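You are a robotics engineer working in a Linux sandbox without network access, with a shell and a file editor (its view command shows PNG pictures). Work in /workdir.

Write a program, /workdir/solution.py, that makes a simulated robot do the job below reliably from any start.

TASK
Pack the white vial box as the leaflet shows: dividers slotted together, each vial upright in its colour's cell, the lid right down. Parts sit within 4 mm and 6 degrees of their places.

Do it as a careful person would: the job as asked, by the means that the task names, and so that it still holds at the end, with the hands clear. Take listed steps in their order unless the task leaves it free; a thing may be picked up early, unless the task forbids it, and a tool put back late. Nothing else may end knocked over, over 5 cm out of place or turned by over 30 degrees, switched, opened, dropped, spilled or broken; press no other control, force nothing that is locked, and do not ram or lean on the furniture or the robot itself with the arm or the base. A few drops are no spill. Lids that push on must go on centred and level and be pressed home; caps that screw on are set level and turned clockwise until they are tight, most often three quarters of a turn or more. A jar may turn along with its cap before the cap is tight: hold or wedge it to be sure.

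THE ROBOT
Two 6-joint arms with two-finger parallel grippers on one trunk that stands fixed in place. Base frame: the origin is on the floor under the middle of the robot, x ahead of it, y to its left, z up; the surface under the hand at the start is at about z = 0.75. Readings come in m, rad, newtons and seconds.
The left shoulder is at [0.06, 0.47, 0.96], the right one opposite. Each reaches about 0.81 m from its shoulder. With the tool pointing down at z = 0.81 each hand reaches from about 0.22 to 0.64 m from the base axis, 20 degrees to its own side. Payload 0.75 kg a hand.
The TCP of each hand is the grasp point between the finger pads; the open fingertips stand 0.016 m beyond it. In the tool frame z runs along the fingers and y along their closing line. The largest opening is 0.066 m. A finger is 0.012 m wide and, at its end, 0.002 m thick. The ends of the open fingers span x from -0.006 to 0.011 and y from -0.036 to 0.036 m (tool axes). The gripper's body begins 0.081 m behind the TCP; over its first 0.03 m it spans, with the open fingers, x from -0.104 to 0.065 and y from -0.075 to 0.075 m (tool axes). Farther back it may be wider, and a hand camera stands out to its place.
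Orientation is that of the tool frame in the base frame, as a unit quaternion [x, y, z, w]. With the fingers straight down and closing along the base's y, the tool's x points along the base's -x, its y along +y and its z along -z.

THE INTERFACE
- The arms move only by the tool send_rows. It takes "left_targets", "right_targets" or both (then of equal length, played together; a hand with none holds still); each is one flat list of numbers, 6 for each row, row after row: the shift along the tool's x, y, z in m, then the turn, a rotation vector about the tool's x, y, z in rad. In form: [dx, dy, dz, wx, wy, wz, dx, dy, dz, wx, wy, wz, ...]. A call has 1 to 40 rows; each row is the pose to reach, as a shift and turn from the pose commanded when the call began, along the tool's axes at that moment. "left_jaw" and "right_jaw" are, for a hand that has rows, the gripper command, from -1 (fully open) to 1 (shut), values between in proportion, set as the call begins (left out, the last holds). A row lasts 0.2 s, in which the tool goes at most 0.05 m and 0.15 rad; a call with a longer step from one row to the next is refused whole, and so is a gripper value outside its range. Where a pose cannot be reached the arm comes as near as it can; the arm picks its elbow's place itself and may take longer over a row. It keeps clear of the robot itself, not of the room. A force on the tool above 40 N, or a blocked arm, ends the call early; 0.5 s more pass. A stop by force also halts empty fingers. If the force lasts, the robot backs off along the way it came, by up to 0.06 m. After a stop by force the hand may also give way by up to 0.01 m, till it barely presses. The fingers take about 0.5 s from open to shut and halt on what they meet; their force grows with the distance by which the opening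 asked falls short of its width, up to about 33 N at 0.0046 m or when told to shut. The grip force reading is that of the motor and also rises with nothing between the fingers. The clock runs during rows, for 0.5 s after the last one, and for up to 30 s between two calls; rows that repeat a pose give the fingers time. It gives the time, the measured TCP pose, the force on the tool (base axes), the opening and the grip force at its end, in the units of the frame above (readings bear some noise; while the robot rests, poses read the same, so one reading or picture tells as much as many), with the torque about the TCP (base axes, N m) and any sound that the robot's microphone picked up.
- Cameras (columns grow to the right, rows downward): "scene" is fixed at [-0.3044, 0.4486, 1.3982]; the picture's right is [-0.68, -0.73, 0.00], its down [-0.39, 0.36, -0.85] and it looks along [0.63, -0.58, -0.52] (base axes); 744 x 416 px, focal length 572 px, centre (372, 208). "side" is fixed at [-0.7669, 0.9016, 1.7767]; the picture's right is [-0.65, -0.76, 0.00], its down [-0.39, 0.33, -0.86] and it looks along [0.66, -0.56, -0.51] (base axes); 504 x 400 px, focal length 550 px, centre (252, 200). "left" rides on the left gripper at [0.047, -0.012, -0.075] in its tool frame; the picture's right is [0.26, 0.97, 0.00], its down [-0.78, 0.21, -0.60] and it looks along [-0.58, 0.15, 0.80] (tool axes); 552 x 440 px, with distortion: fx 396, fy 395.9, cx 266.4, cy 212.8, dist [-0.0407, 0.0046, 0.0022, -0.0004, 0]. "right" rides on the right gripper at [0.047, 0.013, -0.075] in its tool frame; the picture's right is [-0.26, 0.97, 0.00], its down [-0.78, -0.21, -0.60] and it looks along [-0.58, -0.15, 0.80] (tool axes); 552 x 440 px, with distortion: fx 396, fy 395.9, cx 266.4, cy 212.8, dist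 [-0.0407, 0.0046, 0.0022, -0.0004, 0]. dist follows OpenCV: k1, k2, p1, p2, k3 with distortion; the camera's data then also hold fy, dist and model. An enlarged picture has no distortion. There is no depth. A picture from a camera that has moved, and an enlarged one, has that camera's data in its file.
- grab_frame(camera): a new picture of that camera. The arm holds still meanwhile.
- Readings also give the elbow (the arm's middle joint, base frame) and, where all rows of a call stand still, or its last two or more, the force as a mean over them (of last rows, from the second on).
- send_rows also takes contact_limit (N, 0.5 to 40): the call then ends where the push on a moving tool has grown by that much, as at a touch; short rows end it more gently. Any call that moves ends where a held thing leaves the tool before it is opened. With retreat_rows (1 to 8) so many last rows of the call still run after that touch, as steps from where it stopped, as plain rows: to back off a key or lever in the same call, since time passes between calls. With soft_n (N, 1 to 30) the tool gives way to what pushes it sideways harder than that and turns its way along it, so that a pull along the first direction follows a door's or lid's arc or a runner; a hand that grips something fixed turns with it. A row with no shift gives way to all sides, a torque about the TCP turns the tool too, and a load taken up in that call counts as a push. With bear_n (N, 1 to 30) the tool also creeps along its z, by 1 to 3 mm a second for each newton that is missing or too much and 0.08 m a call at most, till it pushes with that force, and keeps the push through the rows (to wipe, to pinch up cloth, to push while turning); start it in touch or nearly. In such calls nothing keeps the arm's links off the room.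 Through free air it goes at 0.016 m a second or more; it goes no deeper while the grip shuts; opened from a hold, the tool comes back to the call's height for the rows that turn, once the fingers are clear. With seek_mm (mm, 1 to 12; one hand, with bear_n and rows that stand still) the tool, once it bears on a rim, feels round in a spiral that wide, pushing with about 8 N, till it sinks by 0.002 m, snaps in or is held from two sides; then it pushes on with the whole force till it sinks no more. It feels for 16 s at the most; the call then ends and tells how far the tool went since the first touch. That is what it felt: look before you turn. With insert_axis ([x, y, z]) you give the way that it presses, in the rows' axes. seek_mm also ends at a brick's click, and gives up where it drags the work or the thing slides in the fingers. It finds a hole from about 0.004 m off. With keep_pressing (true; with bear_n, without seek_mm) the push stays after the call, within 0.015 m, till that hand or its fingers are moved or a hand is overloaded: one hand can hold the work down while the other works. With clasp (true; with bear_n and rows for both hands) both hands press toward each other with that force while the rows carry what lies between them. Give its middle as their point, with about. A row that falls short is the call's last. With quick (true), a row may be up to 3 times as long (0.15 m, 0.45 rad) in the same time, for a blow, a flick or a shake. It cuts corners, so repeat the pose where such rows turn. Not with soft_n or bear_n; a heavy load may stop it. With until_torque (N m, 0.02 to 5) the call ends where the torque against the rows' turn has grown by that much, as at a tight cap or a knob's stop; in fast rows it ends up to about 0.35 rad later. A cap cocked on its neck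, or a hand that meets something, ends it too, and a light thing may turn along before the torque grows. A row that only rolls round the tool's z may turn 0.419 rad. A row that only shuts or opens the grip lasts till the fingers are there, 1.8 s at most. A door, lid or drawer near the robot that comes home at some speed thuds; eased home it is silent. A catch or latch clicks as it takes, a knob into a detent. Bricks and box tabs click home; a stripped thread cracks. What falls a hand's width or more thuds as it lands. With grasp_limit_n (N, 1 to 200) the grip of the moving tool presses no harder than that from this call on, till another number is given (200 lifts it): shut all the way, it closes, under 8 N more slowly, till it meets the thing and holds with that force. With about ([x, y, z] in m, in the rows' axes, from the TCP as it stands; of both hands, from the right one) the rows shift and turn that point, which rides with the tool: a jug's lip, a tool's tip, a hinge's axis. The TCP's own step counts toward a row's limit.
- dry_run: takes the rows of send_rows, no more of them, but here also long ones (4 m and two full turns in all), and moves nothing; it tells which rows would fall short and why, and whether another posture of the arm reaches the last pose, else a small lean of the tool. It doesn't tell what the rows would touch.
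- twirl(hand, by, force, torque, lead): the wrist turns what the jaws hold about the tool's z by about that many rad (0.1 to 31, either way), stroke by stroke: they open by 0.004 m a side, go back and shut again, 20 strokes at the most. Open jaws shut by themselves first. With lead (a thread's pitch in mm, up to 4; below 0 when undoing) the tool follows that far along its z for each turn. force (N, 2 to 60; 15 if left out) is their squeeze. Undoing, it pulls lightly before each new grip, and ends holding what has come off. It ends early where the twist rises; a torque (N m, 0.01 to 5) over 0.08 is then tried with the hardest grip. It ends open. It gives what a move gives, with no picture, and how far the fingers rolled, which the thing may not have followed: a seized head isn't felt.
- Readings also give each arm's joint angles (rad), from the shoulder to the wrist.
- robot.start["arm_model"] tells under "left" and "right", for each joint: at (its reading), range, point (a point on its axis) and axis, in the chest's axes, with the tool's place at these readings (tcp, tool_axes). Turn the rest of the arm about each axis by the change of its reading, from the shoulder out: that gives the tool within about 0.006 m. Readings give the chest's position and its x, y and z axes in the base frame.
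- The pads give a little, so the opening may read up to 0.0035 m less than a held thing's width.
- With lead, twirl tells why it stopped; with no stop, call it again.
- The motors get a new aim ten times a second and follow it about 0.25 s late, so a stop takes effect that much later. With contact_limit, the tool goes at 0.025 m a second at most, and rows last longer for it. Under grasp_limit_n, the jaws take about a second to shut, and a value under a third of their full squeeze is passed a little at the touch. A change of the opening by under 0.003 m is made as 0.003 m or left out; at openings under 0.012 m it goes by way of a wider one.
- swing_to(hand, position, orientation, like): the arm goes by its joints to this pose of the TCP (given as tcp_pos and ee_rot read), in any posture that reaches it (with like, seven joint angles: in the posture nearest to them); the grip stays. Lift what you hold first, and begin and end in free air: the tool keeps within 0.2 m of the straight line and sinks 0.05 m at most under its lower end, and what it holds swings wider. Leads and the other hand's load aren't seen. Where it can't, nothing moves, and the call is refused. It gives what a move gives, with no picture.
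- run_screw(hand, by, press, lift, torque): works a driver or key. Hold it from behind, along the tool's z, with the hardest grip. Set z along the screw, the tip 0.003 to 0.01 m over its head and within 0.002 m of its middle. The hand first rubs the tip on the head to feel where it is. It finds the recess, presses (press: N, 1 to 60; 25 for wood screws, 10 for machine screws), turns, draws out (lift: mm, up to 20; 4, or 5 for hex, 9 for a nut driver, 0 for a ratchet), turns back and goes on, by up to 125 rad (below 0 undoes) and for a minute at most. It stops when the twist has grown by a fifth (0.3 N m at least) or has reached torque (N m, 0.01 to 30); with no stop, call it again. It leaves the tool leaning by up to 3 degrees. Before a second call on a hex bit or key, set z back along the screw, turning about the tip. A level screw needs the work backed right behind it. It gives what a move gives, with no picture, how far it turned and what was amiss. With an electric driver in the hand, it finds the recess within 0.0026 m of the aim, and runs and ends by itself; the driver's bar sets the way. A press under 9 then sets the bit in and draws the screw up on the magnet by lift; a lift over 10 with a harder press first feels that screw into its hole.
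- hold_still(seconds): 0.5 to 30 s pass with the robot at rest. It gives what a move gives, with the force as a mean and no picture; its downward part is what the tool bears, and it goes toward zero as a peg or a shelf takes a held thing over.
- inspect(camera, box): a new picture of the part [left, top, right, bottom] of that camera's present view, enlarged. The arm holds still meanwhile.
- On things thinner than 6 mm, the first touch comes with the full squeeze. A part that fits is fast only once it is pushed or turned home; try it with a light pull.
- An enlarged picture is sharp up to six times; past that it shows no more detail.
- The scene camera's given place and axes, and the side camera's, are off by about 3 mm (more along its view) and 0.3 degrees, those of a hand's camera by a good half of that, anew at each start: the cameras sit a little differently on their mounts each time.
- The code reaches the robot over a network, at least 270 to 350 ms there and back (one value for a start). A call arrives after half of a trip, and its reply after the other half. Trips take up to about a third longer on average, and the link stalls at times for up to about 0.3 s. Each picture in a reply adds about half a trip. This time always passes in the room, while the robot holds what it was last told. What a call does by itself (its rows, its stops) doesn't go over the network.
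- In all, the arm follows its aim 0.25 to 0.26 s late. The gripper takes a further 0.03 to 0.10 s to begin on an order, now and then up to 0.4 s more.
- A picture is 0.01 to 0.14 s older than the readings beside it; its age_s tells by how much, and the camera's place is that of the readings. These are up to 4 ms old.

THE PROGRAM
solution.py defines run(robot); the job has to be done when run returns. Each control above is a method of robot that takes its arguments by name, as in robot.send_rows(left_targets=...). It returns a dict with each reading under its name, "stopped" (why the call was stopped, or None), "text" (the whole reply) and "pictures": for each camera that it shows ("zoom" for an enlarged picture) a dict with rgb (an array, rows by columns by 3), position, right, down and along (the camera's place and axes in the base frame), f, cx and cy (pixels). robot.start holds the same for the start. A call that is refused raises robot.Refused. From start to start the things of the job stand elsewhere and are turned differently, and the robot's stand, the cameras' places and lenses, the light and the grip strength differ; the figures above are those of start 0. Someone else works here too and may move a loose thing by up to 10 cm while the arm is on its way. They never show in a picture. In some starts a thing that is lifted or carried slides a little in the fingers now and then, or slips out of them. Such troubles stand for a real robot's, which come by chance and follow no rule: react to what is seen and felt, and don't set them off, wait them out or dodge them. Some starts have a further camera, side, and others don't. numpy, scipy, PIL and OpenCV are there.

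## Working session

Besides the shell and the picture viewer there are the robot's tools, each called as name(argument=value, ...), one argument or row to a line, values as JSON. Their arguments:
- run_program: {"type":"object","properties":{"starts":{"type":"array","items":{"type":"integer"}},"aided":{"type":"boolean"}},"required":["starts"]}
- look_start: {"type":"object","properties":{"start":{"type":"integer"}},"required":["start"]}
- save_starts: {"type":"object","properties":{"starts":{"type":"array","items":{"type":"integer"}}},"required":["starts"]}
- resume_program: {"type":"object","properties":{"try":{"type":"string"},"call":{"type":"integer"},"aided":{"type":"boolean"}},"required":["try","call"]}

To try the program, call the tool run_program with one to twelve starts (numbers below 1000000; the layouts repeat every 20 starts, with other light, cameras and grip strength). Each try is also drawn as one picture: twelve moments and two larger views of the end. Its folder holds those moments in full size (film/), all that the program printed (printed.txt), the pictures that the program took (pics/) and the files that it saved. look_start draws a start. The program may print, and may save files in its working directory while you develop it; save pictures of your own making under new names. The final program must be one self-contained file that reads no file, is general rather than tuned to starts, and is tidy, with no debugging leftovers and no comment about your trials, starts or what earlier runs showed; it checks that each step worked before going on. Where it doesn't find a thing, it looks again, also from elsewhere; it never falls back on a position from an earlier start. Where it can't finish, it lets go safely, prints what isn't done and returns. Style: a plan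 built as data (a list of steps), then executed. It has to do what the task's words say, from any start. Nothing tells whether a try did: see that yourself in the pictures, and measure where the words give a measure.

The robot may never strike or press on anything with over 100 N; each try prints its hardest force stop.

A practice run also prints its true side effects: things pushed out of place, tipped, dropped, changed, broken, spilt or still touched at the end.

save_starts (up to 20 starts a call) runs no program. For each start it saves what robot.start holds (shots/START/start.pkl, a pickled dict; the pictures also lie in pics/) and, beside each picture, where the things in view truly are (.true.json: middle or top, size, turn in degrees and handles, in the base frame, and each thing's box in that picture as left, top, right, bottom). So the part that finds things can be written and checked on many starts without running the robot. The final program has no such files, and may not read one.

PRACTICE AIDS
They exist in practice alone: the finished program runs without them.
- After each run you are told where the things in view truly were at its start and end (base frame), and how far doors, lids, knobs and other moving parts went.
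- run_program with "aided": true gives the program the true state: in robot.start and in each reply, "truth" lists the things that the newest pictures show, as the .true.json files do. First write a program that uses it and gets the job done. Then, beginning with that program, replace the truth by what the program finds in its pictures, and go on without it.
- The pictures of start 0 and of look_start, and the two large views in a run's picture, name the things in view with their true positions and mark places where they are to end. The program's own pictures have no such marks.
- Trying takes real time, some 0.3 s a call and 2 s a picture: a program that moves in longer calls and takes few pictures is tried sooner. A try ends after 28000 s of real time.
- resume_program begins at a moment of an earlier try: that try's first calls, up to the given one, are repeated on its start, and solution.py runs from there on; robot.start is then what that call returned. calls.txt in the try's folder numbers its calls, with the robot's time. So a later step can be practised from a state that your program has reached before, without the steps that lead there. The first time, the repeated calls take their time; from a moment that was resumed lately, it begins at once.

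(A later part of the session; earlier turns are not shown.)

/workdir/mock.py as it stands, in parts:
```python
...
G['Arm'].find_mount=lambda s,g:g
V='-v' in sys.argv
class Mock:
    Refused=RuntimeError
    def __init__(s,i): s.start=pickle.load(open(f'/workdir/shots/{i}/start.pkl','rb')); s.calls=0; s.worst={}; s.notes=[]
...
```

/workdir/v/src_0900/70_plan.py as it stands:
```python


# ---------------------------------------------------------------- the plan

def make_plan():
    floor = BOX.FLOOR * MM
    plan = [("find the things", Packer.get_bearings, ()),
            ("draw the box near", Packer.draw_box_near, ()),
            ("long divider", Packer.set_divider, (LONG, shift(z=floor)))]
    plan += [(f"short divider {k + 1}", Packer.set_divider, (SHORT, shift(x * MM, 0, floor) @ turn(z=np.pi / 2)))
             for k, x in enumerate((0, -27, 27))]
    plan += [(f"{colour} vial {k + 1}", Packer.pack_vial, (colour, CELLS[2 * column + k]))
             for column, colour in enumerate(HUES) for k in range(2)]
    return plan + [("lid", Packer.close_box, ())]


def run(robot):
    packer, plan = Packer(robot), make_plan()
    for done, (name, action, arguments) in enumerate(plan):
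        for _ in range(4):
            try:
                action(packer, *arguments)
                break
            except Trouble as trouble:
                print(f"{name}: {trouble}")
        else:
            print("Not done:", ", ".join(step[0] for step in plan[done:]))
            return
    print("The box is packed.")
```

```bash
cd /workdir && cat src/50_bench.py src/60_handling.py
```

```text
# ---------------------------------------------------------------- what stands where

SURVEY = (("left", 0.34, 0, 18), ("right", -0.06, -20, 12), ("right", -0.2, 10, 15), ("right", -0.34, 0, 18),
          ("right", -0.45, 20, 15), ("left", 0.06, 20, 16), ("left", 0.15, -20, 12), ("left", 0.24, 0, 15))


def best_of(candidates, least, enough):
    """The best of some scored candidates; the search ends at one that is good enough."""
    best = None
    for score, candidate in candidates:
        if score > least:
            least, best = score, candidate
        if least > enough:
            break
    return best


class Bench:
    """The arms, the things on the bench as they were last seen, and the ways of finding them."""

    def __init__(self, robot):
        self.left, self.right = self.arms = Arm(robot, "left"), Arm(robot, "right")
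        self.calibration = Calibration(self.arms)
        self.box = self.stand = self.holder = self.lid = None
        self.dividers, self.vials, self.astray = [], [], []
        self.views, self.surveys = [], 0

    def things(self):
        return [body for body in (self.box, self.stand, self.holder, self.lid, *self.dividers, *self.vials) if body]

    def around(self, body):
        return [other for other in self.things() if np.linalg.norm(other.middle() - body.middle()) < 0.2]

    def on(self, parent):
        return [body for body in self.things() if body.parent is parent]

    def load(self, arm):
        return next(iter(self.on(arm.hand)), None)

    def carrier(self, body):
        return next((arm for arm in self.arms if body.parent is arm.hand), None)

    # getting about

    def other(self, arm):
        return self.right if arm is self.left else self.left

    def rise(self, arm):
        """Straight up until the hand and its load pass over everything."""
        lowest = min(apply(body.world(), body.shape.vertices)[:, 2].min() for body in (arm.hand, *self.on(arm.hand)))
        if lowest < OVERHEAD - 6 * MM:
            arm.move(shift(z=OVERHEAD - lowest) @ arm.place, pace=0.02)

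    def travel(self, arm, goal, gap=None):
        self.withdraw(self.other(arm))
        self.cross(arm, goal, gap)

    def cross(self, arm, goal, gap=None):
        self.rise(arm)
        if not arm.synced:
            arm.swing(arm.joints + arm.offset)
        arm.move(goal, gap=gap)

    def withdraw(self, arm):
        """Takes a hand out of the middle, to its own side."""
        side = np.sign(arm.shoulder[1])
        if arm.place[1, 3] * side < 0.3:
            goals = [shift(0.3, 0.34 * side, CRUISE) @ turn(z=yaw * DEG) @ DOWN for yaw in range(0, 360, 15)]
            self.cross(arm, min(goals, key=arm.effort))

    def view_from(self, arm, joints, points=None, margin=30):
        """A picture from a posture, or None where the hand is full or cannot get there."""
        if joints is None or self.load(arm):
            return None
        if arm.forward(joints)[0][1, 3] * np.sign(arm.shoulder[1]) < 0.3:
            self.withdraw(self.other(arm))
        self.rise(arm)
        try:
            arm.swing(joints)
        except Trouble:
            return None
        if arm.gap < arm.OPEN - 3 * MM:
            arm.grip(arm.OPEN)
        return arm.look(points, margin)

    def survey(self):
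        """Pictures of the whole bench; each further survey takes them from other places."""
        views, near, aside = [], self.surveys % 3, self.surveys % 2
        self.surveys += 1
        for side, y, yaw, pitch in SURVEY:
            arm = getattr(self, side)
            goal = (shift(0.25 + 0.045 * near, y + 0.05 * np.sign(y) * aside, 1.12 - 0.025 * near)
                    @ turn(z=yaw * (1 - 2 * aside) * DEG) @ turn(y=(pitch - 4 * near) * DEG) @ DOWN)
            views.append(self.view_from(arm, arm.solve(goal)))
        return [view for view in views if view]

    def circle(self, arm, body, count, taken, zoom=True):
        """Pictures of a body from postures that differ as much as they can."""
        postures = arm.vantages(body.middle())
        for _ in range(min(count, len(postures))):
            taken.append(max(postures, key=lambda joints: min(
                np.linalg.norm((joints - other) * (1, 1, 1, 1, 1, 0.4)) for other in taken or [arm.joints])))
            view = self.view_from(arm, taken[-1], body.corners() if zoom else None, 40)
            if view:
                yield view

    def search(self, find, last=None):
        """Tries the pictures at hand, then new ones of the last known place, then a new survey."""
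        if self.views and find(self, [view.arm.rebase(view) for view in self.views]):
            return
        if last is not None:
            arm = min(self.arms, key=lambda arm: (bool(self.load(arm)), np.linalg.norm(arm.shoulder - last.middle())))
            if find(self, list(self.circle(arm, last, 3, [], zoom=False))):
                return
        self.views = self.survey()
        if not find(self, self.views):
            raise Trouble(f"{last or 'it'} does not show in the pictures")

    def miss(self, body):
        self.astray.append(body)
        raise Trouble(f"{body} is not where it was")

    def find_astray(self):
        """Looks for the things that have been moved or have got out of the fingers."""
        finders = {BOX: Bench.find_box, LID: Bench.find_lid, VIAL: Bench.find_vials, LYING: Bench.find_vials}
        while self.astray:
            body, self.views = self.astray[0], []
            self.vials = [vial for vial in self.vials if vial is not body]
            self.search(finders.get(body.shape, Bench.find_holder), body)
            self.astray.remove(body)

    # finding

    def calibrate(self, arm, landmarks):
        """Whether the landmarks, each with a number of views, were seen well enough to calibrate the arm."""
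        taken, before = [], dict(self.calibration.sightings)
        for landmark, count in landmarks:
            for view in self.circle(arm, landmark, count, taken):
                self.calibration.add(view, landmark)
        self.calibration.polish()
        if self.calibration.count(arm, landmarks[0][0]) >= landmarks[0][1] - 1:
            return True
        self.calibration.sightings = before
        self.calibration.solve()
        return False

    def calibrate_right(self, views):
        """Finds the box, and calibrates the right arm on it."""
        views = sorted(views, key=lambda view: view.arm is not self.right)
        box = best_of(((evidence(body) + 0.3 * min(1, sum(label_showing([view], body, side) for side in (1, -1))), body)
                       for view in views for body in matches(BOX, view, spread(4, 10, 3, 3), 2)), 0.52, 0.72)
        if box is None or not self.calibrate(self.right, [(box, 4)]):
            return False
        views = [view.arm.rebase(view) for view in (*self.calibration.sightings, *views) if view.arm is self.right]
        if label_showing(views, box, 1) > label_showing(views, box, -1):
            self.calibration.turn_round(box)
        self.box = box
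        return True

    def calibrate_left(self, views):
        """Finds the stand, and calibrates the left arm on it and on the box."""
        stand = best_of(((evidence(body) + 0.08 * count, body) for view in views if view.arm is self.left
                         for body, count in stands(view)), 0.75, np.inf)
        if stand is None or not self.calibrate(self.left, [(stand, 3), (self.box, 1)]):
            return False
        self.stand = stand
        return True

    def find_box(self, views):
        def candidates():
            for view in views:
                for guess in rectangles(view, BOX, 2):
                    box = Body(BOX, guess @ turn(z=np.pi * (np.cos(heading(guess) - heading(self.box.world())) < 0)))
                    inside = [Body(body.shape, body.place, box) for body in self.on(self.box)]
                    fit(views, {box: spread(3, 0.5, 0.2, 2)}, inside, tries=24)
                    yield evidence(box, *inside), box
        found = best_of(candidates(), 0.48, 0.6)
        if found:
            self.box.place = found.place
        return found

    def find_holder(self, views):
        def candidates():
            for view in sorted(views, key=lambda view: abs(view.world()[1, 3] + 0.3)):
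                for guess, flip in itertools.product(rectangles(view, HOLDER, 2), (0, np.pi)):
                    holder = Body(HOLDER, guess @ turn(z=flip))
                    cards = [Body(LONG if half > 20 else SHORT, shift(x * MM, y * MM, HOLDER.TOP * MM), holder)
                             for x, y, half in HOLDER.SEATS]
                    fit(views, {holder: spread(3, 0.5, 0.2, 2)}, cards, tries=16)
                    yield evidence(holder, *sorted(cards, key=evidence)[taken:]), (holder, cards)
        taken = sum(card.parent is not self.holder for card in self.dividers)
        found = best_of(candidates(), 0.47, 0.55)
        if found and self.holder:
            self.holder.place = found[0].place
        elif found:
            self.holder, self.dividers = found
        return found

    def find_lid(self, views):
        def candidates():
            for view in sorted(views, key=lambda view: abs(view.world()[1, 3] + 0.3)):
                for guess in rectangles(view, LID, 3):
                    lid = Body(LID, guess @ shift(z=4 * MM))
                    fit(views, {lid: spread(3, 3, 4, 2)}, tries=24)
                    yield evidence(lid) + 0.3 * print_showing(views, lid), lid
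        found = best_of(candidates(), 0.55, 0.8)
        self.lid = found or self.lid
        return found

    def find_vials(self, views):
        """Adds the vials that are not known yet, and tells whether there are two of each colour now."""
        def lying(colour):
            for view in views:
                for vial in (Body(LYING, place, colour=name) for name, place in lying_vials(view) if name == colour):
                    others = self.around(vial)
                    if not any(hidden(vial.middle()[None], view.world()[:3, 3], body, 3 * MM)[0] for body in others):
                        fit([view], {vial: LYING_DOUBT}, hiding=others, tries=24)
                        yield evidence(vial), vial

        def wanting():
            return [colour for colour in HUES if sum(vial.colour == colour for vial in self.vials) < 2]

        for colour, point in itertools.chain.from_iterable(map(caps, views)):
            if all(np.linalg.norm(vial.middle()[:2] - point[:2]) > 16 * MM for vial in self.vials):
                in_stand = (np.abs(apply(inv(self.stand.place), point)[:2]) < np.array(STAND.HALF) * MM).all()
                self.vials.append(Body(VIAL, shift(*point[:2], TABLE + STAND.FLOOR * MM * in_stand), colour=colour))
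        for colour in wanting() * 2:
            if colour in wanting():
                self.vials += filter(None, [best_of(lying(colour), 0.3, 0.5)])
        return not wanting()


# ---------------------------------------------------------------- taking things and putting them down

NO_TURN, HALF_TURNS, DIAGONALS, ANY_TURNS = ([turn(z=yaw * DEG) for yaw in yaws]
                                             for yaws in ((0,), (0, 180), range(45, 360, 90), range(0, 360, 20)))
TIPS, PADS = np.array([(Hand.PAD, 0, Hand.TIP), (Hand.PAD, 0, 10)]) * MM
HELD_FLAT, HELD_ROUND = spread((1, 0.25), 1, (0.5, 3), 0.4), spread((1.5, 0.6), 1.5, (0.7, 3), 0)


def pinch(x, z, tilt=0):
    """The tool's pose on a thing with the fingertips at x and z (mm), leaning about the closing line (degrees)."""
    return shift(x * MM, 0, z * MM) @ turn(y=tilt * DEG) @ DOWN @ shift(*-TIPS)


@dataclasses.dataclass
class Grip:
    """How a kind of thing is held. Lengths are in mm."""

    tools: list          # the tool's poses on it, the best one first
    turns: list          # turns about its axis that leave it the same
    depth: float         # how far the fingers reach down its sides
    width: float
    opening: float
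    within: float        # how well the open fingers have to be centred
    force: float
    play: np.ndarray     # how far it may shift and turn between the pads


TILTS = (0, 12, -12, 24, -24)
GRIPS = {LONG: Grip([pinch(-40.5, 39)], HALF_TURNS, 11, 2.1, 14, 1.5, 200, HELD_FLAT),
         SHORT: Grip([pinch(-13.5, 39)], HALF_TURNS, 11, 2.1, 14, 1.5, 200, HELD_FLAT),
         VIAL: Grip([pinch(0, 68.5, tilt) for tilt in TILTS], ANY_TURNS, 9.5, 20.5, 36, 1.2, 200, HELD_ROUND),
         LYING: Grip([way @ pinch(0, 5, tilt) for tilt in TILTS for way in HALF_TURNS], NO_TURN,
                     17, 22.4, 40, 2, 200, HELD_FLAT),
         LID: Grip([pinch(0, 35, tilt) for tilt in TILTS], HALF_TURNS, 16, 61.8, 66, 0.7, 15, HELD_FLAT),
         BOX: Grip([way @ pinch(x, 41, tilt) for tilt in TILTS for x in (0, 30, -30) for way in HALF_TURNS], NO_TURN,
                   15, 56.2, 66, 1.5, 10, HELD_FLAT)}
ASLANT = turn(z=np.pi) @ pinch(-3, 7.5, -45)    # on a lying vial, from its cap's end


def overhead(place):
    """The pose straight above a thing's place at which it passes over the others."""
    return shift(z=OVERHEAD - place[2, 3]) @ place


def clearance(points, body):
    """How far points lie beside a body."""
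    local = apply(inv(levelled(body.world())), points)[..., :2]
    return np.linalg.norm(np.maximum(np.abs(local) - body.shape.span[1, :2], 0), axis=-1)


def holds(arm, body):
    return -4 < arm.gap / MM - GRIPS[body.shape].width < 2.5


class Handler(Bench):

    # looking closely

    def picture(self, arm, bodies):
        """A picture of what the hand leaves free of the bodies."""
        eye = (arm.place @ arm.mount)[:3, 3]
        points = np.concatenate([body.outline(eye) for body in bodies])
        return arm.look(points[~hidden(points, eye, arm.hand, 2 * MM)], 20)

    def fit_load(self, view):
        for body in self.on(view.arm.hand):
            fit([view], {body: pivoted(GRIPS[body.shape].play, apply(inv(body.place), PADS))}, tries=100)

    def observe(self, arm, body, doubts, seen=()):
        """Fits a thing and the hand's load to a close picture; if need be, to a wide one and a close one again."""
        before = {other: other.place for other in doubts}
        for close in (True, False, True):
            view = self.picture(arm, [body, *self.on(arm.hand)]) if close else arm.look()
            self.fit_load(view)
            fit([view], {other: doubt * (1 if close or other.parent else 2.5) for other, doubt in doubts.items()},
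                seen, self.around(body))
            if close and evidence(body) > 0.33 and (body.parent or weakest(body) > 0.3):
                return
            while before:
                other, other.place = before.popitem()
        self.miss(body)

    def sight_box(self, arm):
        self.box.place = levelled(self.box.place)
        doubts = {card: spread(0.3, 0.4, 0.5, 2 if card.shape is SHORT else 0.2)
                  for card in self.dividers if card.parent is self.box}
        self.observe(arm, self.box, {self.box: spread(2.5, 1, 0.3, 2), **doubts})

    def sight_vial(self, arm, vial):
        view = arm.look(vial.corners(), 45)
        top = apply(vial.world(), UP * VIAL.HEIGHT * MM)
        found = [point for colour, point in caps(view, top[2])
                 if colour == vial.colour and np.linalg.norm(point - top) < 15 * MM]
        if not found:
            self.miss(vial)
        vial.place = vial.place @ shift(*(found[0] - top) @ vial.world()[:3, :3])
        fit([view], {vial: spread(1.5, 1, 0.7)}, hiding=self.around(vial))

    def sight(self, arm, body):
        """Finds the exact place of a thing under the hand."""
        if body is self.box:
            self.sight_box(arm)
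        elif body.shape is VIAL:
            self.sight_vial(arm, body)
        elif body.parent is self.holder:
            self.holder.place = levelled(self.holder.place)
            doubts = {self.holder: spread(3, 1, 0.3, 1.5), body: spread((2, 0.3), 0.2, (1, 0.2), 0.4)}
            self.observe(arm, body, doubts, self.on(self.holder))
        else:
            self.observe(arm, body, {body: LYING_DOUBT if body.shape is LYING else spread(3, 2, 2, 2)})

    def clearness(self, arm, goal):
        """How much of the box's edges, in the direction that has the fewest, the camera would see from a pose."""
        eye, back = (goal @ arm.mount)[:3, 3], arm.place @ inv(goal)
        points, along, _ = BOX.outline(apply(inv(self.box.place), eye))
        points = apply(self.box.place, points)
        free = (np.abs(arm.pixels(points, goal) - arm.size / 2) < arm.size / 2 - 8).all(1)
        for body in (arm.hand, *self.on(arm.hand)):
            free[free] = ~hidden(apply(back, points[free]), apply(back, eye), body, 2 * MM)
        for body in (self.box, *self.on(self.box)):
            free[free] = ~hidden(points[free], eye, body, -0.1 * MM)
        return (np.abs(along[free, :2]) > 1e-4).sum(0).min()

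    # choosing how

    def easiest(self, arm, body, place=None, turns=None, tools=None):
        """The least effort with which an arm holds a thing at a place and above it; the turn and tool pose for that."""
        grip, place = GRIPS[body.shape], body.world() if place is None else place
        turns, tools = turns or grip.turns, tools or ([inv(body.place)] if body.parent is arm.hand else grip.tools)
        hand = hand_shape(grip.opening * MM)
        others = np.concatenate([other.outline() for other in self.things()
                                 if body not in chain(other) and not self.carrier(other)])
        others = others[np.linalg.norm(others - place[:3, 3], axis=1) < 0.25]
        best = np.inf, turns[0], tools[0]
        for tool in tools:
            cost = 1.7 * lean(tool @ DOWN) + 5 * np.linalg.norm(apply(tool, TIPS)[:2] - apply(tools[0], TIPS)[:2])
            for way in turns if cost < best[0] else ():
                room = hand.distance(apply(inv(place @ way @ tool), others)) / MM
                effort = cost + 0.12 * max(6 - room, 0) if room > -2.5 else np.inf
                if effort < best[0]:
                    effort += arm.effort(overhead(place @ way) @ tool, place @ way @ tool)
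                    best = min(best, (effort, way, tool), key=lambda option: option[0])
        return best

    def free_points(self, least):
        """The points of the table that have that much room about them, and how much each has."""
        points = grid_points(shift(0.34, 0, TABLE), 12 * MM, 85).reshape(-1, 3)
        points = points[np.abs(points[:, 0] - 0.34) < 0.125]
        room = np.min([clearance(points, body) for body in self.things() if not self.carrier(body)], axis=0)
        return points[room > least], room[room > least]

    # moving things

    def descend(self, arm, goals, point):
        """Glides through the goals; tells how far it stays above the last, or above one where it is held up."""
        for goal in goals:
            short = -arm.glide(goal, point)[2]
            if short > 3.5 * MM:
                break
        return short + goal[2, 3] - goals[-1][2, 3]

    def hover(self, arm, body, tools=None):
        """Brings the open hand over a thing and looks at it; tells the tool's pose for taking it."""
        effort, way, tool = self.easiest(arm, body, tools=tools)
        if effort == np.inf:
            raise Trouble(f"the {arm.side} hand cannot get at {body}")
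        body.place = body.place @ way
        goal = body.world() @ tool
        self.travel(arm, goal @ shift(z=(OVERHEAD - apply(goal, TIPS)[2]) / goal[2, 2]), arm.OPEN)
        self.sight(arm, body)
        return tool

    def grasp(self, arm, body, tools=None):
        grip, tool = GRIPS[body.shape], self.hover(arm, body, tools)
        above, halfway, goal = (body.world() @ shift(z=height * MM) @ tool
                                for height in (grip.depth + 3, grip.depth / 2, 0))
        arm.settle(above, TIPS, grip.within * MM, gap=grip.opening * MM)
        if self.descend(arm, [halfway, goal], TIPS) > 3.5 * MM:
            raise Trouble(f"the fingers came down on {body} or on something beside it")
        arm.grip(0, grip.force)
        if not holds(arm, body):
            raise Trouble(f"the fingers missed {body}")
        offset = to_step(inv(body.world()) @ arm.place @ inv(tool)) * (1, 0, 1, 0, 1, 0)
        body.home = body.parent, body.place
        body.parent, body.place = arm.hand, inv(from_step(offset) @ tool)

    def pick(self, arm, body, tools=None):
        self.grasp(arm, body, tools)
        arm.move(shift(z=25 * MM) @ arm.place, pace=0.006)
        self.rise(arm)
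        self.check_hold(arm)

    def check_hold(self, arm):
        if not holds(arm, self.load(arm)):
            raise Trouble(f"{self.load(arm)} has slipped out of the fingers")

    def bring(self, arm, seat, turns, offsets):
        """Carries the load over its seat in the box and looks at both; tells that seat, turned the easiest way."""
        body, options = self.load(arm), []
        for way in turns:
            effort = self.easiest(arm, body, self.box.place @ seat, [way])[0]
            for offset in offsets if effort < np.inf else ():
                goal = overhead(self.box.place @ offset @ seat @ way) @ inv(body.place)
                if arm.effort(goal) < effort + 1:
                    options.append((effort + 15 / (self.clearness(arm, goal) + 5), way, goal))
        if not options:
            raise Trouble("the box is out of reach")
        _, way, goal = min(options, key=lambda option: option[0])
        self.travel(arm, goal)
        self.check_hold(arm)
        self.sight_box(arm)
        return seat @ way

    def put(self, arm, place, parent=None):
        """Carries the load to a place outside the box, lowers it until it stands and lets go."""
        body = self.load(arm)
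        self.travel(arm, overhead(place) @ inv(body.place))
        self.check_hold(arm)
        self.fit_load(self.picture(arm, [body]))
        goal, foot = place @ inv(body.place), body.place[:3, 3]
        arm.settle(shift(z=22 * MM) @ goal, foot, (0.8 if parent else 2.5) * MM)
        if self.descend(arm, [shift(z=height * MM) @ goal for height in (12, 4, -1)], foot) > 5 * MM:
            raise Trouble(f"{body} came down on something")
        self.release(arm, parent)
        if parent is None:
            body.place = levelled(body.place, place[2, 3])

    def release(self, arm, parent=None):
        body = self.load(arm)
        self.check_hold(arm)
        body.attach(parent)
        arm.grip(min((GRIPS[body.shape].width + 11) * MM, arm.OPEN))
        arm.move(shift(z=(GRIPS[body.shape].depth + 12) * MM) @ arm.place, pace=0.006)
        self.rise(arm)

    def put_back(self, arm):
        parent, place = self.load(arm).home
        self.put(arm, place if parent is None else parent.world() @ place, parent)

    def put_within_reach(self, arm):
        """Stands the load on the bare table, where the right hand can take it from above."""
        body, (points, room) = self.load(arm), self.free_points(GRIPS[self.load(arm).shape].width * MM + 4 * MM)
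        own, right = (np.linalg.norm((points - one.shoulder)[:, :2], axis=1) for one in (arm, self.right))
        cost = (np.maximum(0.05 - room, 0) + np.maximum(own - 0.52, 0) + 2 * np.maximum(right - 0.52, 0)
                + 0.05 * np.linalg.norm(points - (0.28, -0.05, TABLE), axis=1))

        def spots():
            for k in np.argsort(cost)[:400:4]:
                effort, way, _ = self.easiest(arm, body, shift(*points[k]), ANY_TURNS)
                yield 1.7 * lean(body.place @ DOWN) - effort - 20 * (cost[k] - cost.min()), shift(*points[k]) @ way
        spot = best_of(spots(), -np.inf, -1.2)
        if spot is None:
            raise Trouble(f"there is no free place for {body}")
        self.put(arm, spot)

    def free_hands(self):
        """Brings the hands up, and notes what they have lost."""
        for arm in self.arms:
            body = self.load(arm)
            if body and not holds(arm, body):
                body.attach(None)
                self.astray.append(body)
                if body in self.dividers:
                    body.parent, body.place = body.home
            if not self.load(arm) and arm.gap < arm.OPEN - 3 * MM:
                arm.grip(min(arm.gap + 8 * MM, arm.OPEN))
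            self.rise(arm)
```

```bash
cd /workdir && cat src/65_steps.py src/70_plan.py dbg.py build.py rep.py dev.py ob.py
```

```text
# ---------------------------------------------------------------- the steps of the job

CELLS = np.array([(27 * column - 40.5, y, BOX.FLOOR) for column in range(4) for y in (13.5, -13.5)]) * MM
EASY_REACH = 0.535     # from the shoulder; within it the hand can be steered finely at any height over the box


class Packer(Handler):

    def recover(self):
        self.free_hands()
        self.find_astray()
        if self.vials:
            self.draw_box_near()

    # the box

    def way_for_box(self):
        """The shortest free shift along the table that brings all the cells within the right arm's easy reach."""
        def stretch(way):
            return np.linalg.norm((apply(box.world(), CELLS) + way - self.right.shoulder)[:, :2], axis=1).max()

        box = self.box
        if stretch(0) < EASY_REACH:
            return np.zeros(3)
        rim = box.outline()[::4]
        others = [body for body in self.on(None) if body is not box]
        least = [min(clearance(rim, body).min() - 2 * MM, 18 * MM) for body in others]
        ways = [np.array([x, y, 0]) / 100 for x in range(-22, 6) for y in range(-22, 6)]
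        ways.sort(key=lambda way: np.linalg.norm(way) + 10 * max(stretch(way) - EASY_REACH + 12 * MM, 0))
        return next(way for way in ways if rim[:, 0].min() + way[0] > min(0.22, rim[:, 0].min() - MM) and all(
            clearance(rim + way * np.linspace(0, 1, 12)[:, None, None], body).min() >= room
            for body, room in zip(others, least)))

    def draw_box_near(self):
        box, arm = self.box, self.carrier(self.box)
        if arm is None:
            if np.linalg.norm(self.way_for_box()) < 12 * MM:
                return
            arm = self.right
            if self.load(arm):
                self.put_back(arm)
            self.grasp(arm, box)
        place = shift(*self.way_for_box()) @ levelled(box.world())
        arm.move(*(shift(z=5 * MM) @ goal @ inv(box.place) for goal in (levelled(box.world()), place)), pace=0.008)
        arm.move(shift(z=-2 * MM) @ place @ inv(box.place), pace=0.002)
        self.release(arm)
        self.sight_box(arm)

    def occupant(self, shape, seat):
        return next((body for body in self.on(self.box) if body.shape is shape
                     and np.linalg.norm((body.place - seat)[:2, 3]) < 8 * MM), None)

    def check_seat(self, body, seat):
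        """A thing that is not in its seat counts as loose again."""
        if np.linalg.norm((body.place - seat)[:3, 3]) > 3.5 * MM or lean(body.place) > 5 * DEG:
            body.attach(None)
            raise Trouble(f"{body} is not right in its place")
        body.place = seat @ turn(z=heading(inv(seat) @ body.place))

    # the dividers

    def set_divider(self, shape, seat):
        arm, card = self.right, self.occupant(shape, seat)
        if card is None:
            if not self.load(arm):
                self.pick(arm, min((card for card in self.dividers if card.shape is shape and card.parent is not self.box),
                                   key=lambda card: (card.parent is self.holder, self.easiest(arm, card)[0])))
            card, turned = self.load(arm), self.bring(arm, seat, HALF_TURNS, NO_TURN)
            self.enter(arm, card, turned)
            self.release(arm, self.box)
            card.place = turned
        self.travel(arm, self.over_box(), arm.OPEN)
        self.observe(arm, card, {self.box: spread(2.5, 1, 0.3, 2), card: spread(0.7, 2, 1.5, 1.5)}, self.on(self.box))
        self.check_seat(card, seat)

    def over_box(self):
        """A pose from which the right hand's camera sees into the box."""
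        goals = [shift(*self.box.place[:2, 3], OVERHEAD + 0.04) @ way @ DOWN @ shift(0.015) for way in ANY_TURNS]
        return min(goals, key=self.right.effort)

    def enter(self, arm, card, seat):
        """Dips one corner into the box, slides it to the wall, levels the card and lowers it."""
        half, held, frame = card.shape.half, inv(card.place), self.box.place @ seat
        inward = frame[:3, 0] @ unit((arm.shoulder - frame[:3, 3]) * (1, 1, 0))
        end, slope, rim = np.copysign(1, inward), 0.5 - 0.15 * abs(inward), (BOX.TOP - BOX.FLOOR) * MM
        corner, foot = apply(card.place, (end * half, 0, 0)), card.place[:3, 3]

        def dipped(depth):
            return (frame @ shift(end * (half - 1.8 * MM + slope * depth), 0, rim - depth)
                    @ turn(y=end * 4 * MM / half) @ shift(-end * half) @ held)

        arm.settle(dipped(-3 * MM), corner, 1 * MM, end * frame[:3, 0])
        if self.descend(arm, [dipped(11 * MM)], corner) > 3.5 * MM:
            raise Trouble("the divider came down on the rim")
        pushed = apply(inv(frame), card.world()[:3, 3])[0]
        self.box.place = shift(*frame[:3, 0] * pushed) @ self.box.place
        stages = [self.box.place @ seat @ shift(z=height * MM) @ held for height in (41, 32, 20, 10, 1)]
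        arm.move(*stages[:2], pace=0.003)
        short = self.descend(arm, stages[2:], foot)
        if short > 2.5 * MM:
            raise Trouble(f"the divider sticks {short / MM:.0f} mm above its place")

    # the vials

    def pack_vial(self, colour, seat):
        arm, vial = self.right, self.occupant(VIAL, seat)
        if vial is None:
            vial = self.fetch_vial(colour)
            offsets = [shift(x * MM, y * MM) for x, y in ((0, 0), (15, 15), (15, -15), (-15, 15), (-15, -15))]
            turned = self.bring(arm, seat, DIAGONALS, offsets)
            goal, foot = self.box.place @ turned @ inv(vial.place), vial.place[:3, 3]
            arm.settle(shift(z=80 * MM) @ goal, foot)
            short = self.descend(arm, [shift(z=height * MM) @ goal for height in (68, 57, 44, 30, 15, 2)], foot)
            if short > 3.5 * MM:
                raise Trouble(f"the vial sticks {short / MM:.0f} mm above its place")
            self.release(arm, self.box)
            vial.place = turned
        self.travel(arm, self.over_box(), arm.OPEN)
        self.sight_box(arm)
        self.sight_vial(arm, vial)
        self.check_seat(vial, seat)

    def fetch_vial(self, colour):
        """Gets a vial upright into the right hand, if need be by way of the table and the left hand."""
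        for _ in range(6):
            vial = self.load(self.right) or self.load(self.left) or self.take_vial(colour)
            arm = self.carrier(vial)
            if vial.shape is LYING:
                self.turn_upright(arm, vial)
            if arm is self.right and lean(vial.place @ DOWN) < 9 * DEG:
                return vial
            self.put_within_reach(arm)
        raise Trouble(f"the right hand cannot get an upright hold on a {colour} vial")

    def take_vial(self, colour):
        options = [(self.easiest(arm, vial)[0] + 0.9 * (arm is self.left), arm, vial)
                   for arm in self.arms for vial in self.on(None) if vial.colour == colour]
        if not options:
            raise Trouble(f"there is no {colour} vial left")
        effort, arm, vial = min(options, key=lambda option: option[0])
        if effort == np.inf:
            self.miss(vial)
        self.pick(arm, vial)
        return vial

    def turn_upright(self, arm, vial):
        """Lays a lying vial down with its cap toward the shoulder and takes it aslant, so that a roll stands it up."""
        def spots():
            points = self.free_points(0.06)[0]
            for point in sorted(points[::5], key=lambda point: np.linalg.norm(point - vial.middle())):
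                facing = shift(*point) @ turn(z=np.arctan2(*(arm.shoulder - point)[1::-1]))
                for spot in (facing @ turn(z=yaw * DEG) for yaw in (20, -20)):
                    yield -sum(self.easiest(arm, vial, spot, tools=tools)[0] for tools in (None, [ASLANT])), spot

        if lean(vial.place @ DOWN) < 35 * DEG:
            spot = best_of(spots(), -np.inf, -2.2)
            if spot is None:
                raise Trouble("there is no room to stand the vial up")
            self.put(arm, spot)
            self.pick(arm, vial, [ASLANT])
        vial.shape, vial.place = VIAL, vial.place @ LYING.foot
        arm.move(shift(z=0.06) @ arm.place)

    # the lid

    def close_box(self, seat):
        arm = self.right
        if not self.occupant(LID, seat):
            self.fetch_lid(arm)
            side = -np.sign(self.box.place[0, 1])
            offsets = [shift(x * MM, side * y * MM) for x in range(-60, 61, 30) for y in (80, 105, 130)]
            turned = self.bring(arm, seat, HALF_TURNS, offsets)
            goal, foot = self.box.place @ turned @ inv(self.lid.place), self.lid.place[:3, 3]
            arm.move(shift(z=75 * MM) @ goal)
            arm.settle(shift(z=50 * MM) @ goal, foot)
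            short = self.descend(arm, [shift(z=height * MM) @ goal for height in (38, 27, 15, 7, 1)], foot)
            if short > 17 * MM:
                raise Trouble(f"the lid sticks {short / MM:.0f} mm above its place")
            self.release(arm, self.box)
        self.press_lid(arm, seat)
        for view in self.circle(arm, self.box, 1, []):
            fit([view], {self.box: spread(2.5, 1, 0.3, 2), self.lid: spread(0.7, 2, 1.5, 0.7)})
        if evidence(self.lid) < 0.3:
            self.miss(self.lid)
        self.check_seat(self.lid, seat)

    def fetch_lid(self, arm):
        """Gets the lid into the hand; if that can only take it leaning, by way of a nearer place."""
        for _ in range(2):
            if not self.load(arm):
                self.pick(arm, self.lid)
            if self.easiest(arm, self.lid, self.box.place @ shift(z=BOX.SHOULDER * MM))[0] < np.inf:
                return
            self.put_within_reach(arm)
        raise Trouble("the lid cannot be brought to the box")

    def press_lid(self, arm, seat):
        """Presses the middle of the lid with the shut fingers, and feels how high it stays."""
        turned = seat @ turn(z=heading(inv(seat) @ self.lid.place))
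        goal = self.box.place @ turned @ self.easiest(arm, self.lid, tools=[pinch(0, LID.TOP)])[1] @ pinch(0, LID.TOP)
        high = max(self.lid.place[2, 3] - seat[2, 3], 0)
        self.travel(arm, shift(z=high + 24 * MM) @ goal, 0)
        heights = np.r_[np.arange(high + 12 * MM, 0, -8 * MM), -5 * MM]
        short = self.descend(arm, [shift(z=height) @ goal for height in heights], TIPS) - 5 * MM
        self.lid.place = shift(z=max(short, 0)) @ turned
        arm.move(shift(z=20 * MM) @ arm.place, pace=0.01)

    def clear_away(self):
        """Puts down what the hands hold, and takes them out of the way."""
        for arm in self.arms:
            if self.load(arm):
                self.put_within_reach(arm)
            self.withdraw(arm)


# ---------------------------------------------------------------- the plan

ATTEMPTS = 8


def make_plan():
    """Each step is a name, the packer's method for it and that method's arguments."""
    plan = [(f"find the {name}", Packer.search, (find,)) for name, find in (
        ("box", Packer.calibrate_right), ("vial stand", Packer.calibrate_left), ("dividers", Packer.find_holder),
        ("lid", Packer.find_lid), ("vials", Packer.find_vials))]
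    plan += [("draw the box near", Packer.draw_box_near, ()),
             ("long divider", Packer.set_divider, (LONG, shift(z=BOX.FLOOR * MM)))]
    plan += [(f"short divider {k + 1}", Packer.set_divider, (SHORT, shift(x * MM, 0, BOX.FLOOR * MM) @ turn(z=np.pi / 2)))
             for k, x in enumerate((0, -27, 27))]
    plan += [(f"{colour} vial {k + 1}", Packer.pack_vial, (colour, shift(*CELLS[2 * column + k])))
             for column, colour in enumerate(HUES) for k in range(2)]
    return plan + [("lid", Packer.close_box, (shift(z=BOX.SHOULDER * MM),)), ("hands clear", Packer.clear_away, ())]


def carry_out(packer, name, action, arguments):
    """Tries a step until it has worked, putting things in order after each failure."""
    for attempt in range(ATTEMPTS):
        try:
            if attempt:
                packer.recover()
            action(packer, *arguments)
            return True
        except Trouble as trouble:
            print(f"{name}: {trouble}")
    return False


def run(robot):
    packer, plan = Packer(robot), make_plan()
    for done, step in enumerate(plan):
        if not carry_out(packer, *step):
            packer.astray.clear()
            carry_out(packer, *plan[-1])
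            print("Not done:", ", ".join(name for name, _, _ in plan[done:]))
            return
    print("The box is packed.")
# ---- development only: logs and overlays
import pickle, time, traceback
np.set_printoptions(precision=1, suppress=True, linewidth=200)
_LOG = open('log.txt', 'w'); _S = np.diag(spread(1, 1, 1, 1)); _N = [0]; _T = {'t': 0, 'calls': 0, 'packer': None, 'quiet': 0, 'pics': 0}
def log(*a): print(f"[{_T['calls']:3d} {_T['t']:5.0f}]", *a, file=_LOG, flush=True)
_NAMES = {BOX: 'box', HOLDER: 'holder', STAND: 'stand', LID: 'lid', VIAL: 'vial', LONG: 'long', SHORT: 'short', LYING: 'lying'}
def _draw(view, probes):
    if not hasattr(view, '_im'):
        _N[0] += 1; view._n = _N[0]
        view._im = np.clip(view.rgb[..., ::-1] * 170. / np.percentile(view.rgb, 90), 0, 255).astype(np.uint8).copy()
        self = _T['packer']
        state = [(_NAMES[b.shape], b.world(), b.colour, 'hand' if self.carrier(b) else _NAMES.get(b.parent and b.parent.shape), None) for b in self.things()]
        view._state = dict(state=state, hand=view.hand.place, mount=view.mount, gap=view.arm.gap, f=view.f, centre=view.centre, call=_T['calls'])
        pickle.dump(view._state, open(f'o{view._n:02d}.pkl', 'wb'))
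    for p in probes:
        if p.view is view:
            for u, h in zip(p.pixels * 16, p.hits):
                cv2.circle(view._im, (int(u[0]), int(u[1])), 22, (0, 255, 0) if h > .4 else (0, 0, 255), -1, cv2.LINE_AA, 4)
    cv2.imwrite(f'o{view._n:02d}.jpg', view._im)
_fit = fit
def fit(views, doubts, *a, **k):
    before = {b: b.place.copy() for b in doubts}
    if _T['quiet'] or not _T['packer']: return _fit(views, doubts, *a, **k)
    _draw(views[0], [])
    probes = _fit(views, doubts, *a, **k); _draw(views[0], probes)
    for b in doubts:
        held = _T['packer'].carrier(b)
        log(f'  o{views[0]._n:02d}', views[0].arm.side[0], _NAMES[b.shape], 'HELD' * bool(held), to_step(inv(before[b]) @ b.place) / _S, f'ev {evidence(b):.2f} weak {weakest(b):.2f} n', b.samples.round().astype(int))
    return probes
_search = Bench.search
def _s(self, find, last=None):
    _T['quiet'] += 1; log('SEARCH', find.__name__)
    try: _search(self, find, last)
    finally: _T['quiet'] -= 1
    if last or find.__name__ == 'find_vials':
        for b in self.things(): log('    ', _NAMES[b.shape], b.colour, (b.world()[:3, 3] * 1000), round(heading(b.world()) / DEG), round(evidence(b), 2))
Bench.search = _s
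_glide = Arm.glide
def glide(self, goal, point=(0, 0, 0), *a, **k):
    m = _glide(self, goal, point, *a, **k)
    log('  glide z', round(apply(self.place, point)[2] * 1000 - 750, 1), 'miss', m / MM, 'rot', to_step(inv(self.place) @ goal)[3:] / DEG, 'F', np.array(_T['last'][self.side + '_ft_force'])); return m
Arm.glide = glide
_grip = Arm.grip
def grip(self, gap, *a, **k):
    _grip(self, gap, *a, **k); log('  grip', self.side[0], round(gap * 1000, 1), '->', round(self.gap * 1000, 2), _T['last'][self.side + '_grasp_force'])
Arm.grip = grip
_move = Arm.move
def move(self, *goals, **k):
    _move(self, *goals, **k); log('  move', self.side[0], (goals[-1][:3, 3] * 1000).round(), 'lean', round(lean(goals[-1] @ DOWN) / DEG), 'miss', (goals[-1] - self.place)[:3, 3] / MM, to_step(inv(self.place) @ goals[-1])[3:] / DEG, 'gap', round(self.gap * 1000, 2))
Arm.move = move
_cs = Packer.check_seat
def check_seat(self, body, seat):
    log('SEAT', _NAMES[body.shape], (body.place - seat)[:3, 3] / MM, 'lean', round(lean(body.place) / DEG, 1), f'ev {evidence(body):.2f}'); _cs(self, body, seat)
Packer.check_seat = check_seat
class _Spy:
    def __init__(s, r): s.r = r; s.start = r.start; s.Refused = r.Refused
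    def __getattr__(s, n):
        def call(**k):
            r = getattr(s.r, n)(**k); _T['calls'] += 1; _T['t'] = r.get('time_s', _T['t'])
            if 'left_ft_force' in r: _T['last'] = r
            if r.get('stopped'): log('STOPPED', r['stopped'])
            for line in r['text'].splitlines():
                if any(w in line.lower() for w in ('sound', 'click', 'thud', 'heard')): log('SOUND', line[:200])
            return r
        return call
_run = run; _print = print
def print(*a, **k):
    if 'file' not in k: log('PRINT', *a)
    _print(*a, **k)
_co = carry_out
def carry_out(packer, name, *a):
    _T['packer'] = packer; log('====', name); return _co(packer, name, *a)
def run(robot):
    try: _run(_Spy(robot))
    except Exception: log('CRASH', traceback.format_exc()); raise
    log('cpu', time.process_time())
import glob,sys
s=''.join(open(f).read() for f in sorted(glob.glob('/workdir/src/*.py')))
for extra in sys.argv[1:]: s+='\n\n'+open(extra).read()
open('/workdir/solution.py','w').write(s)
# offline replay of survey data (runs 015/016) + truth
from dev import *
import pickle,glob
from lay import layout
STANDS={2:(.34,.09),10:(.34,.24),12:(.39,.19),16:(.34,.24)}
def truth(i):
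    L=layout(i); T={}
    def P(t,z): return shift(*t['centre'][:2],z)@turn(z=t['yaw']*DEG)
    for t in L:
        n=t['name']
        if n=='white vial box': T['box']=P(t,.75)
        if n.startswith('long'): T['long']=P(t,.755); T['holder']=P(t,.75)@shift(.02,.01)
        if n=='white box lid': T['lid']=P(t,t['centre'][2]-.0255); T['lidtilt']=t['tilt']
        if n=='vial stand': T['stand']=P(t,.75)
        if 'sealed' in n: T.setdefault('vials',[]).append((n.split()[0],np.array(t['centre'])))
    if 'stand' not in T: T['stand']=shift(*STANDS[i],.75)@turn(z=-np.pi/2)
    return T
class Replay:
    def __init__(s,i):
        s.start=pickle.load(open(f'/workdir/shots/{i}/start.pkl','rb'))
        s.files=sorted(glob.glob(f'/workdir/runs/01[56]_start{i}/pics/*zoom.png')); s.k=0
    def hold_still(s,seconds):
        c=pic(s.files[s.k]); side=s.side; st=s.start; rd=pose(st[side+'_tcp_pos'],Rotation.from_quat(st[side+'_ee_rot']).as_matrix())
        m=inv(rd)@campose(st['pictures'][side]); nom=m.copy(); nom[:3,3]=(.04685,.01288,-.07545) if side=='right' else (.04685,-.0123,-.0761)
        d=rd[:3,:3]@(m-nom)[:3,3]; h=shift(*-d)@campose(c)@inv(nom); q=s.arm.solve(h,0.0); q=s.arm.joints if q is None else q
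        return {side+'_finger_gap':st[side+'_finger_gap'],side+'_tcp_pos':h[:3,3],side+'_ee_rot':Rotation.from_matrix(h[:3,:3]).as_quat(),side+'_joint angles':np.insert(q,2,0)}
    def inspect(s,camera,box):
        s.k+=1; return {'pictures':{'zoom':pic(s.files[s.k-1])}}
ORDER='LRRRRRRRRLLLLLLL'
def views(i,arms=None):
    r=Replay(i); A={'L':Arm(r,'left'),'R':Arm(r,'right')}; V=[]
    for a in A.values():
        if hasattr(a,'find_fingers'): a.find_fingers()
    for h,f in zip(ORDER,r.files):
        a=A[h]; r.arm=a; r.side=a.side
        V.append(a.look())
    return A,V
def calibrated(i):
    A,V=views(i); found,box,stand=pickle.load(open(f'/workdir/v/cal{i}.pkl','rb'))
    for a,f in zip(A.values(),found*Calibration.DOUBT): a.offset,a.mount=f[:6],turn(*f[6:])@a.plain_mount
    return A,[v.arm.rebase(v) for v in V],Body(BOX,box),Body(STAND,stand)
S=np.diag(spread(1,1,1,1))
def err(T,b):
    e=to_step(inv(T)@b.world())/S; return f'{np.hypot(*e[:2]):.0f},{wrap(e[5],180):.0f}'
import glob,json,cv2,numpy as np,sys,os
np.set_printoptions(precision=2,suppress=True,linewidth=200)
def load_src(upto='99'):
    g={}
    for f in sorted(glob.glob('/workdir/src/*.py')):
        if os.path.basename(f)[:2]<=upto: exec(compile(open(f).read(),f,'exec'),g)
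    return g
G=load_src(); globals().update({k:v for k,v in G.items() if not k.startswith('__')})
from mont import mont
def pic(path):
    c=json.load(open(path[:-4]+'.json')); c['rgb']=cv2.imread(path)[...,::-1].copy(); return c
def campose(c): return pose(c['position'],square_up(np.array([c['right'],c['down'],c['along']]).T))
def draw(view,probes,sc=1):
    im=cv2.resize(np.clip(view.rgb[...,::-1]*1.0*150/np.percentile(view.rgb,80),0,255).astype(np.uint8),None,fx=sc,fy=sc,interpolation=cv2.INTER_CUBIC)
    for p in probes:
        if p.view is not view: continue
        for u,h in zip(p.pixels,p.hits):
            u=((u+.5)*sc-.5)*16
            cv2.circle(im,(int(u[0]),int(u[1])),20,(0,255,0) if h>.4 else (0,0,255),-1,cv2.LINE_AA,4)
    return im
# loader for the observations that dbg.py saved
from dev import *
import pickle
SH={'box':BOX,'holder':HOLDER,'stand':STAND,'lid':LID,'vial':VIAL,'long':LONG,'short':SHORT}
S=np.diag(spread(1,1,1,1))
def obs(run):
    d=f'/workdir/runs/{run}'; js=[(f,json.load(open(f))) for f in sorted(glob.glob(d+'/pics/*zoom.json'))]; k=0; out={}
    for f in sorted(glob.glob(d+'/o*.pkl'),key=lambda f:int(os.path.basename(f)[1:-4])):
        o=pickle.load(open(f,'rb'))
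        for j in range(k,len(js)):
            c=js[j][1]
            if abs(c['f']-o['f'])<1e-6 and abs(c['cx']-.5-o['centre'][0])<1e-6 and abs(c['cy']-.5-o['centre'][1])<1e-6: o['file']=js[j][0][:-5]+'.png'; k=j+1; out[os.path.basename(f)[:-4]]=o; break
    return out
def scene(o):
    hand=Body(hand_shape(round(o['gap'],4)),o['hand']); view=View(pic(o['file']),hand,o['mount']); B=[]; first={}
    for n,w,c,par,d in o['state']:
        b=Body(SH[n],w,colour=c); b.name=n; b.par=par; B.append(b); first.setdefault(n,b)
    for b in B:
        if b.par=='hand': b.attach(hand)
        elif b.par: b.attach(first[b.par])
    return view,B
```

```bash
cd /workdir && python3 - <<'E'
s=open('mock.py').read()
s=s.replace("V='-v' in sys.argv","V='-v' in sys.argv\n_gl=G['Arm'].glide\nG['Arm'].glide=lambda s,g,p,slack=None:_gl(s,g,p)")
open('mock.py','w').write(s)
E
(timeout 550 python3 mock.py 0 1 2 3 4 5 6 7 8 9 > v/m1.txt 2>&1 &  timeout 550 python3 mock.py 19 10 11 12 13 14 15 16 17 18 > v/m2.txt 2>&1; wait); cat v/m1.txt v/m2.txt
```

```text
0 14s 439 box [-6. -6.]  r0 r0 r0 r0 l0>r0 l0>r0 r24>r0 l0>r0 r0 l0>r0 l0>r0 l0>r0 r0  {} 
1 15s 441 box [-7. -5.]  r0 r0 r0 r0 l0>r0 l0>r0 l0>r0 l12>r0 r0 l0>r0 l0>r0 l0>r0 r0  {} 
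2 14s 416 box [-7. -5.]  r0 r0 r0 r0 r24>r0 l0>r0 r0 l0>r0 r0 l0>r0 r24>r0 l0>r0 r0  {} 
3 22s 471 box [-50. -32.] r0 r0 r0 r0 r0 l0>r0 l0>r0 r12>r0 l0>r0 r12>r0 l0>r0 l0>r0 l0>r0 r0  {} 
4 20s 472 box [-41. -19.] r0 r0 r0 r0 r0 l0>r0 l0>r0 r12>r0 l0>r0 l0>r0 l0>r0 l0>r0 l0>r0 r0  {} 
5 21s 414 box [-8. -3.]  r0 r0 r0 r0 r12>r0 l12>r0 r0 l0>r0 r0 l0>r0 r24>r0 r24>r0 r24  {} 
6 19s 472 box [-17. -15.] r0 r0 r0 r0 r0 l0>r0 l0>r0 l0>r0 l12>r0 r12>r0 l0>r0 l0>r0 l0>r0 r24  {} 
7 16s 472 box [-18. -34.] r0 r0 r0 r0 r0 l0>r0 l0>r0 l0>r0 l0>r0 r12>r0 l0>r0 l0>r0 l0>r0 r0  {} 
8 14s 416 box [-8. -3.]  r0 r0 r0 r0 r12>r0 l12>r0 r0 l0>r0 r0 l0>r0 r24>r0 r24>r0 r0  {} 
9 13s 454 box [-31.  -8.] r0 r0 r0 r0 r0 l0>r0 l0>r0 l0>r0 l0>r0 r0 l0>r0 l0>r0 l0>r0 r0  {} 
19 18s 481 box [-8. -4.]  r0 r0 r0 r0 l0>r0 l0>r0 l0>r0 l0>r0 r0>r45>r0 l0>r0 l0>r0 l0>r0 r0  {} 
10 16s 474 box [-91. -49.] r0 r0 r0 r0 r0 l0>r0 l0>r0 l0>r0 l0>r0 l0>r0 l0>r0 l0>r0 l0>r0 r24  {} 
11 18s 477 box [-190.  -41.] r24 r0 r0 r0 r0 l0>r0 l0>r0 l0>r0 l0>r0 l0>r0 l0>r0 l0>r0 l0>r0 r24  {} 
12 19s 455 box [-59. -42.] r0 r0 r0 r0 r0 l0>r0 l0>r0 l0>r0 l12>r0 r0 l0>r0 l0>r0 l0>r0 r0  {} 
13 18s 453 box [-38. -24.] r0 r0 r0 r0 r0 l0>r0 l0>r0 l0>r0 l12>r0 r0 l0>r0 l0>r0 l0>r0 r0  {} 
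14 16s 441 box [-9. -3.]  r0 r0 r0 r0 l0>r0 l0>r0 l0>r0 l0>r0 r0 l0>r0 l0>r0 l0>r0 r0  {} 
15 19s 454 box [-5. -6.]  r0 r0 r0 r0 r24>r0 l0>r0 r12>r0 l0>r0 r12>r0 l0>r0 r24>r0 l0>r0 r0  {} 
16 13s 452 box [-67. -35.] r0 r0 r0 r0 r0 l0>r0 l0>r0 l0>r0 l0>r0 r0 l0>r0 l0>r0 l0>r0 r0  {} 
17 14s 474 box [-58. -53.] r0 r0 r0 r0 r0 l0>r0 l0>r0 l0>r0 l0>r0 r24>r0 l0>r0 l0>r0 l0>r0 r0  {} 
18 14s 435 box [-9. -2.]  r0 r0 r0 r0 r24>r0 l0>r0 r12>r0 l0>r0 r0 l0>r0 r24>r0 l0>r0 r0  {} 
```

```bash
cd /workdir && python3 build.py dbg.py && python3 -c "import solution" && rm -f log.txt
```

```text
(no output)
```

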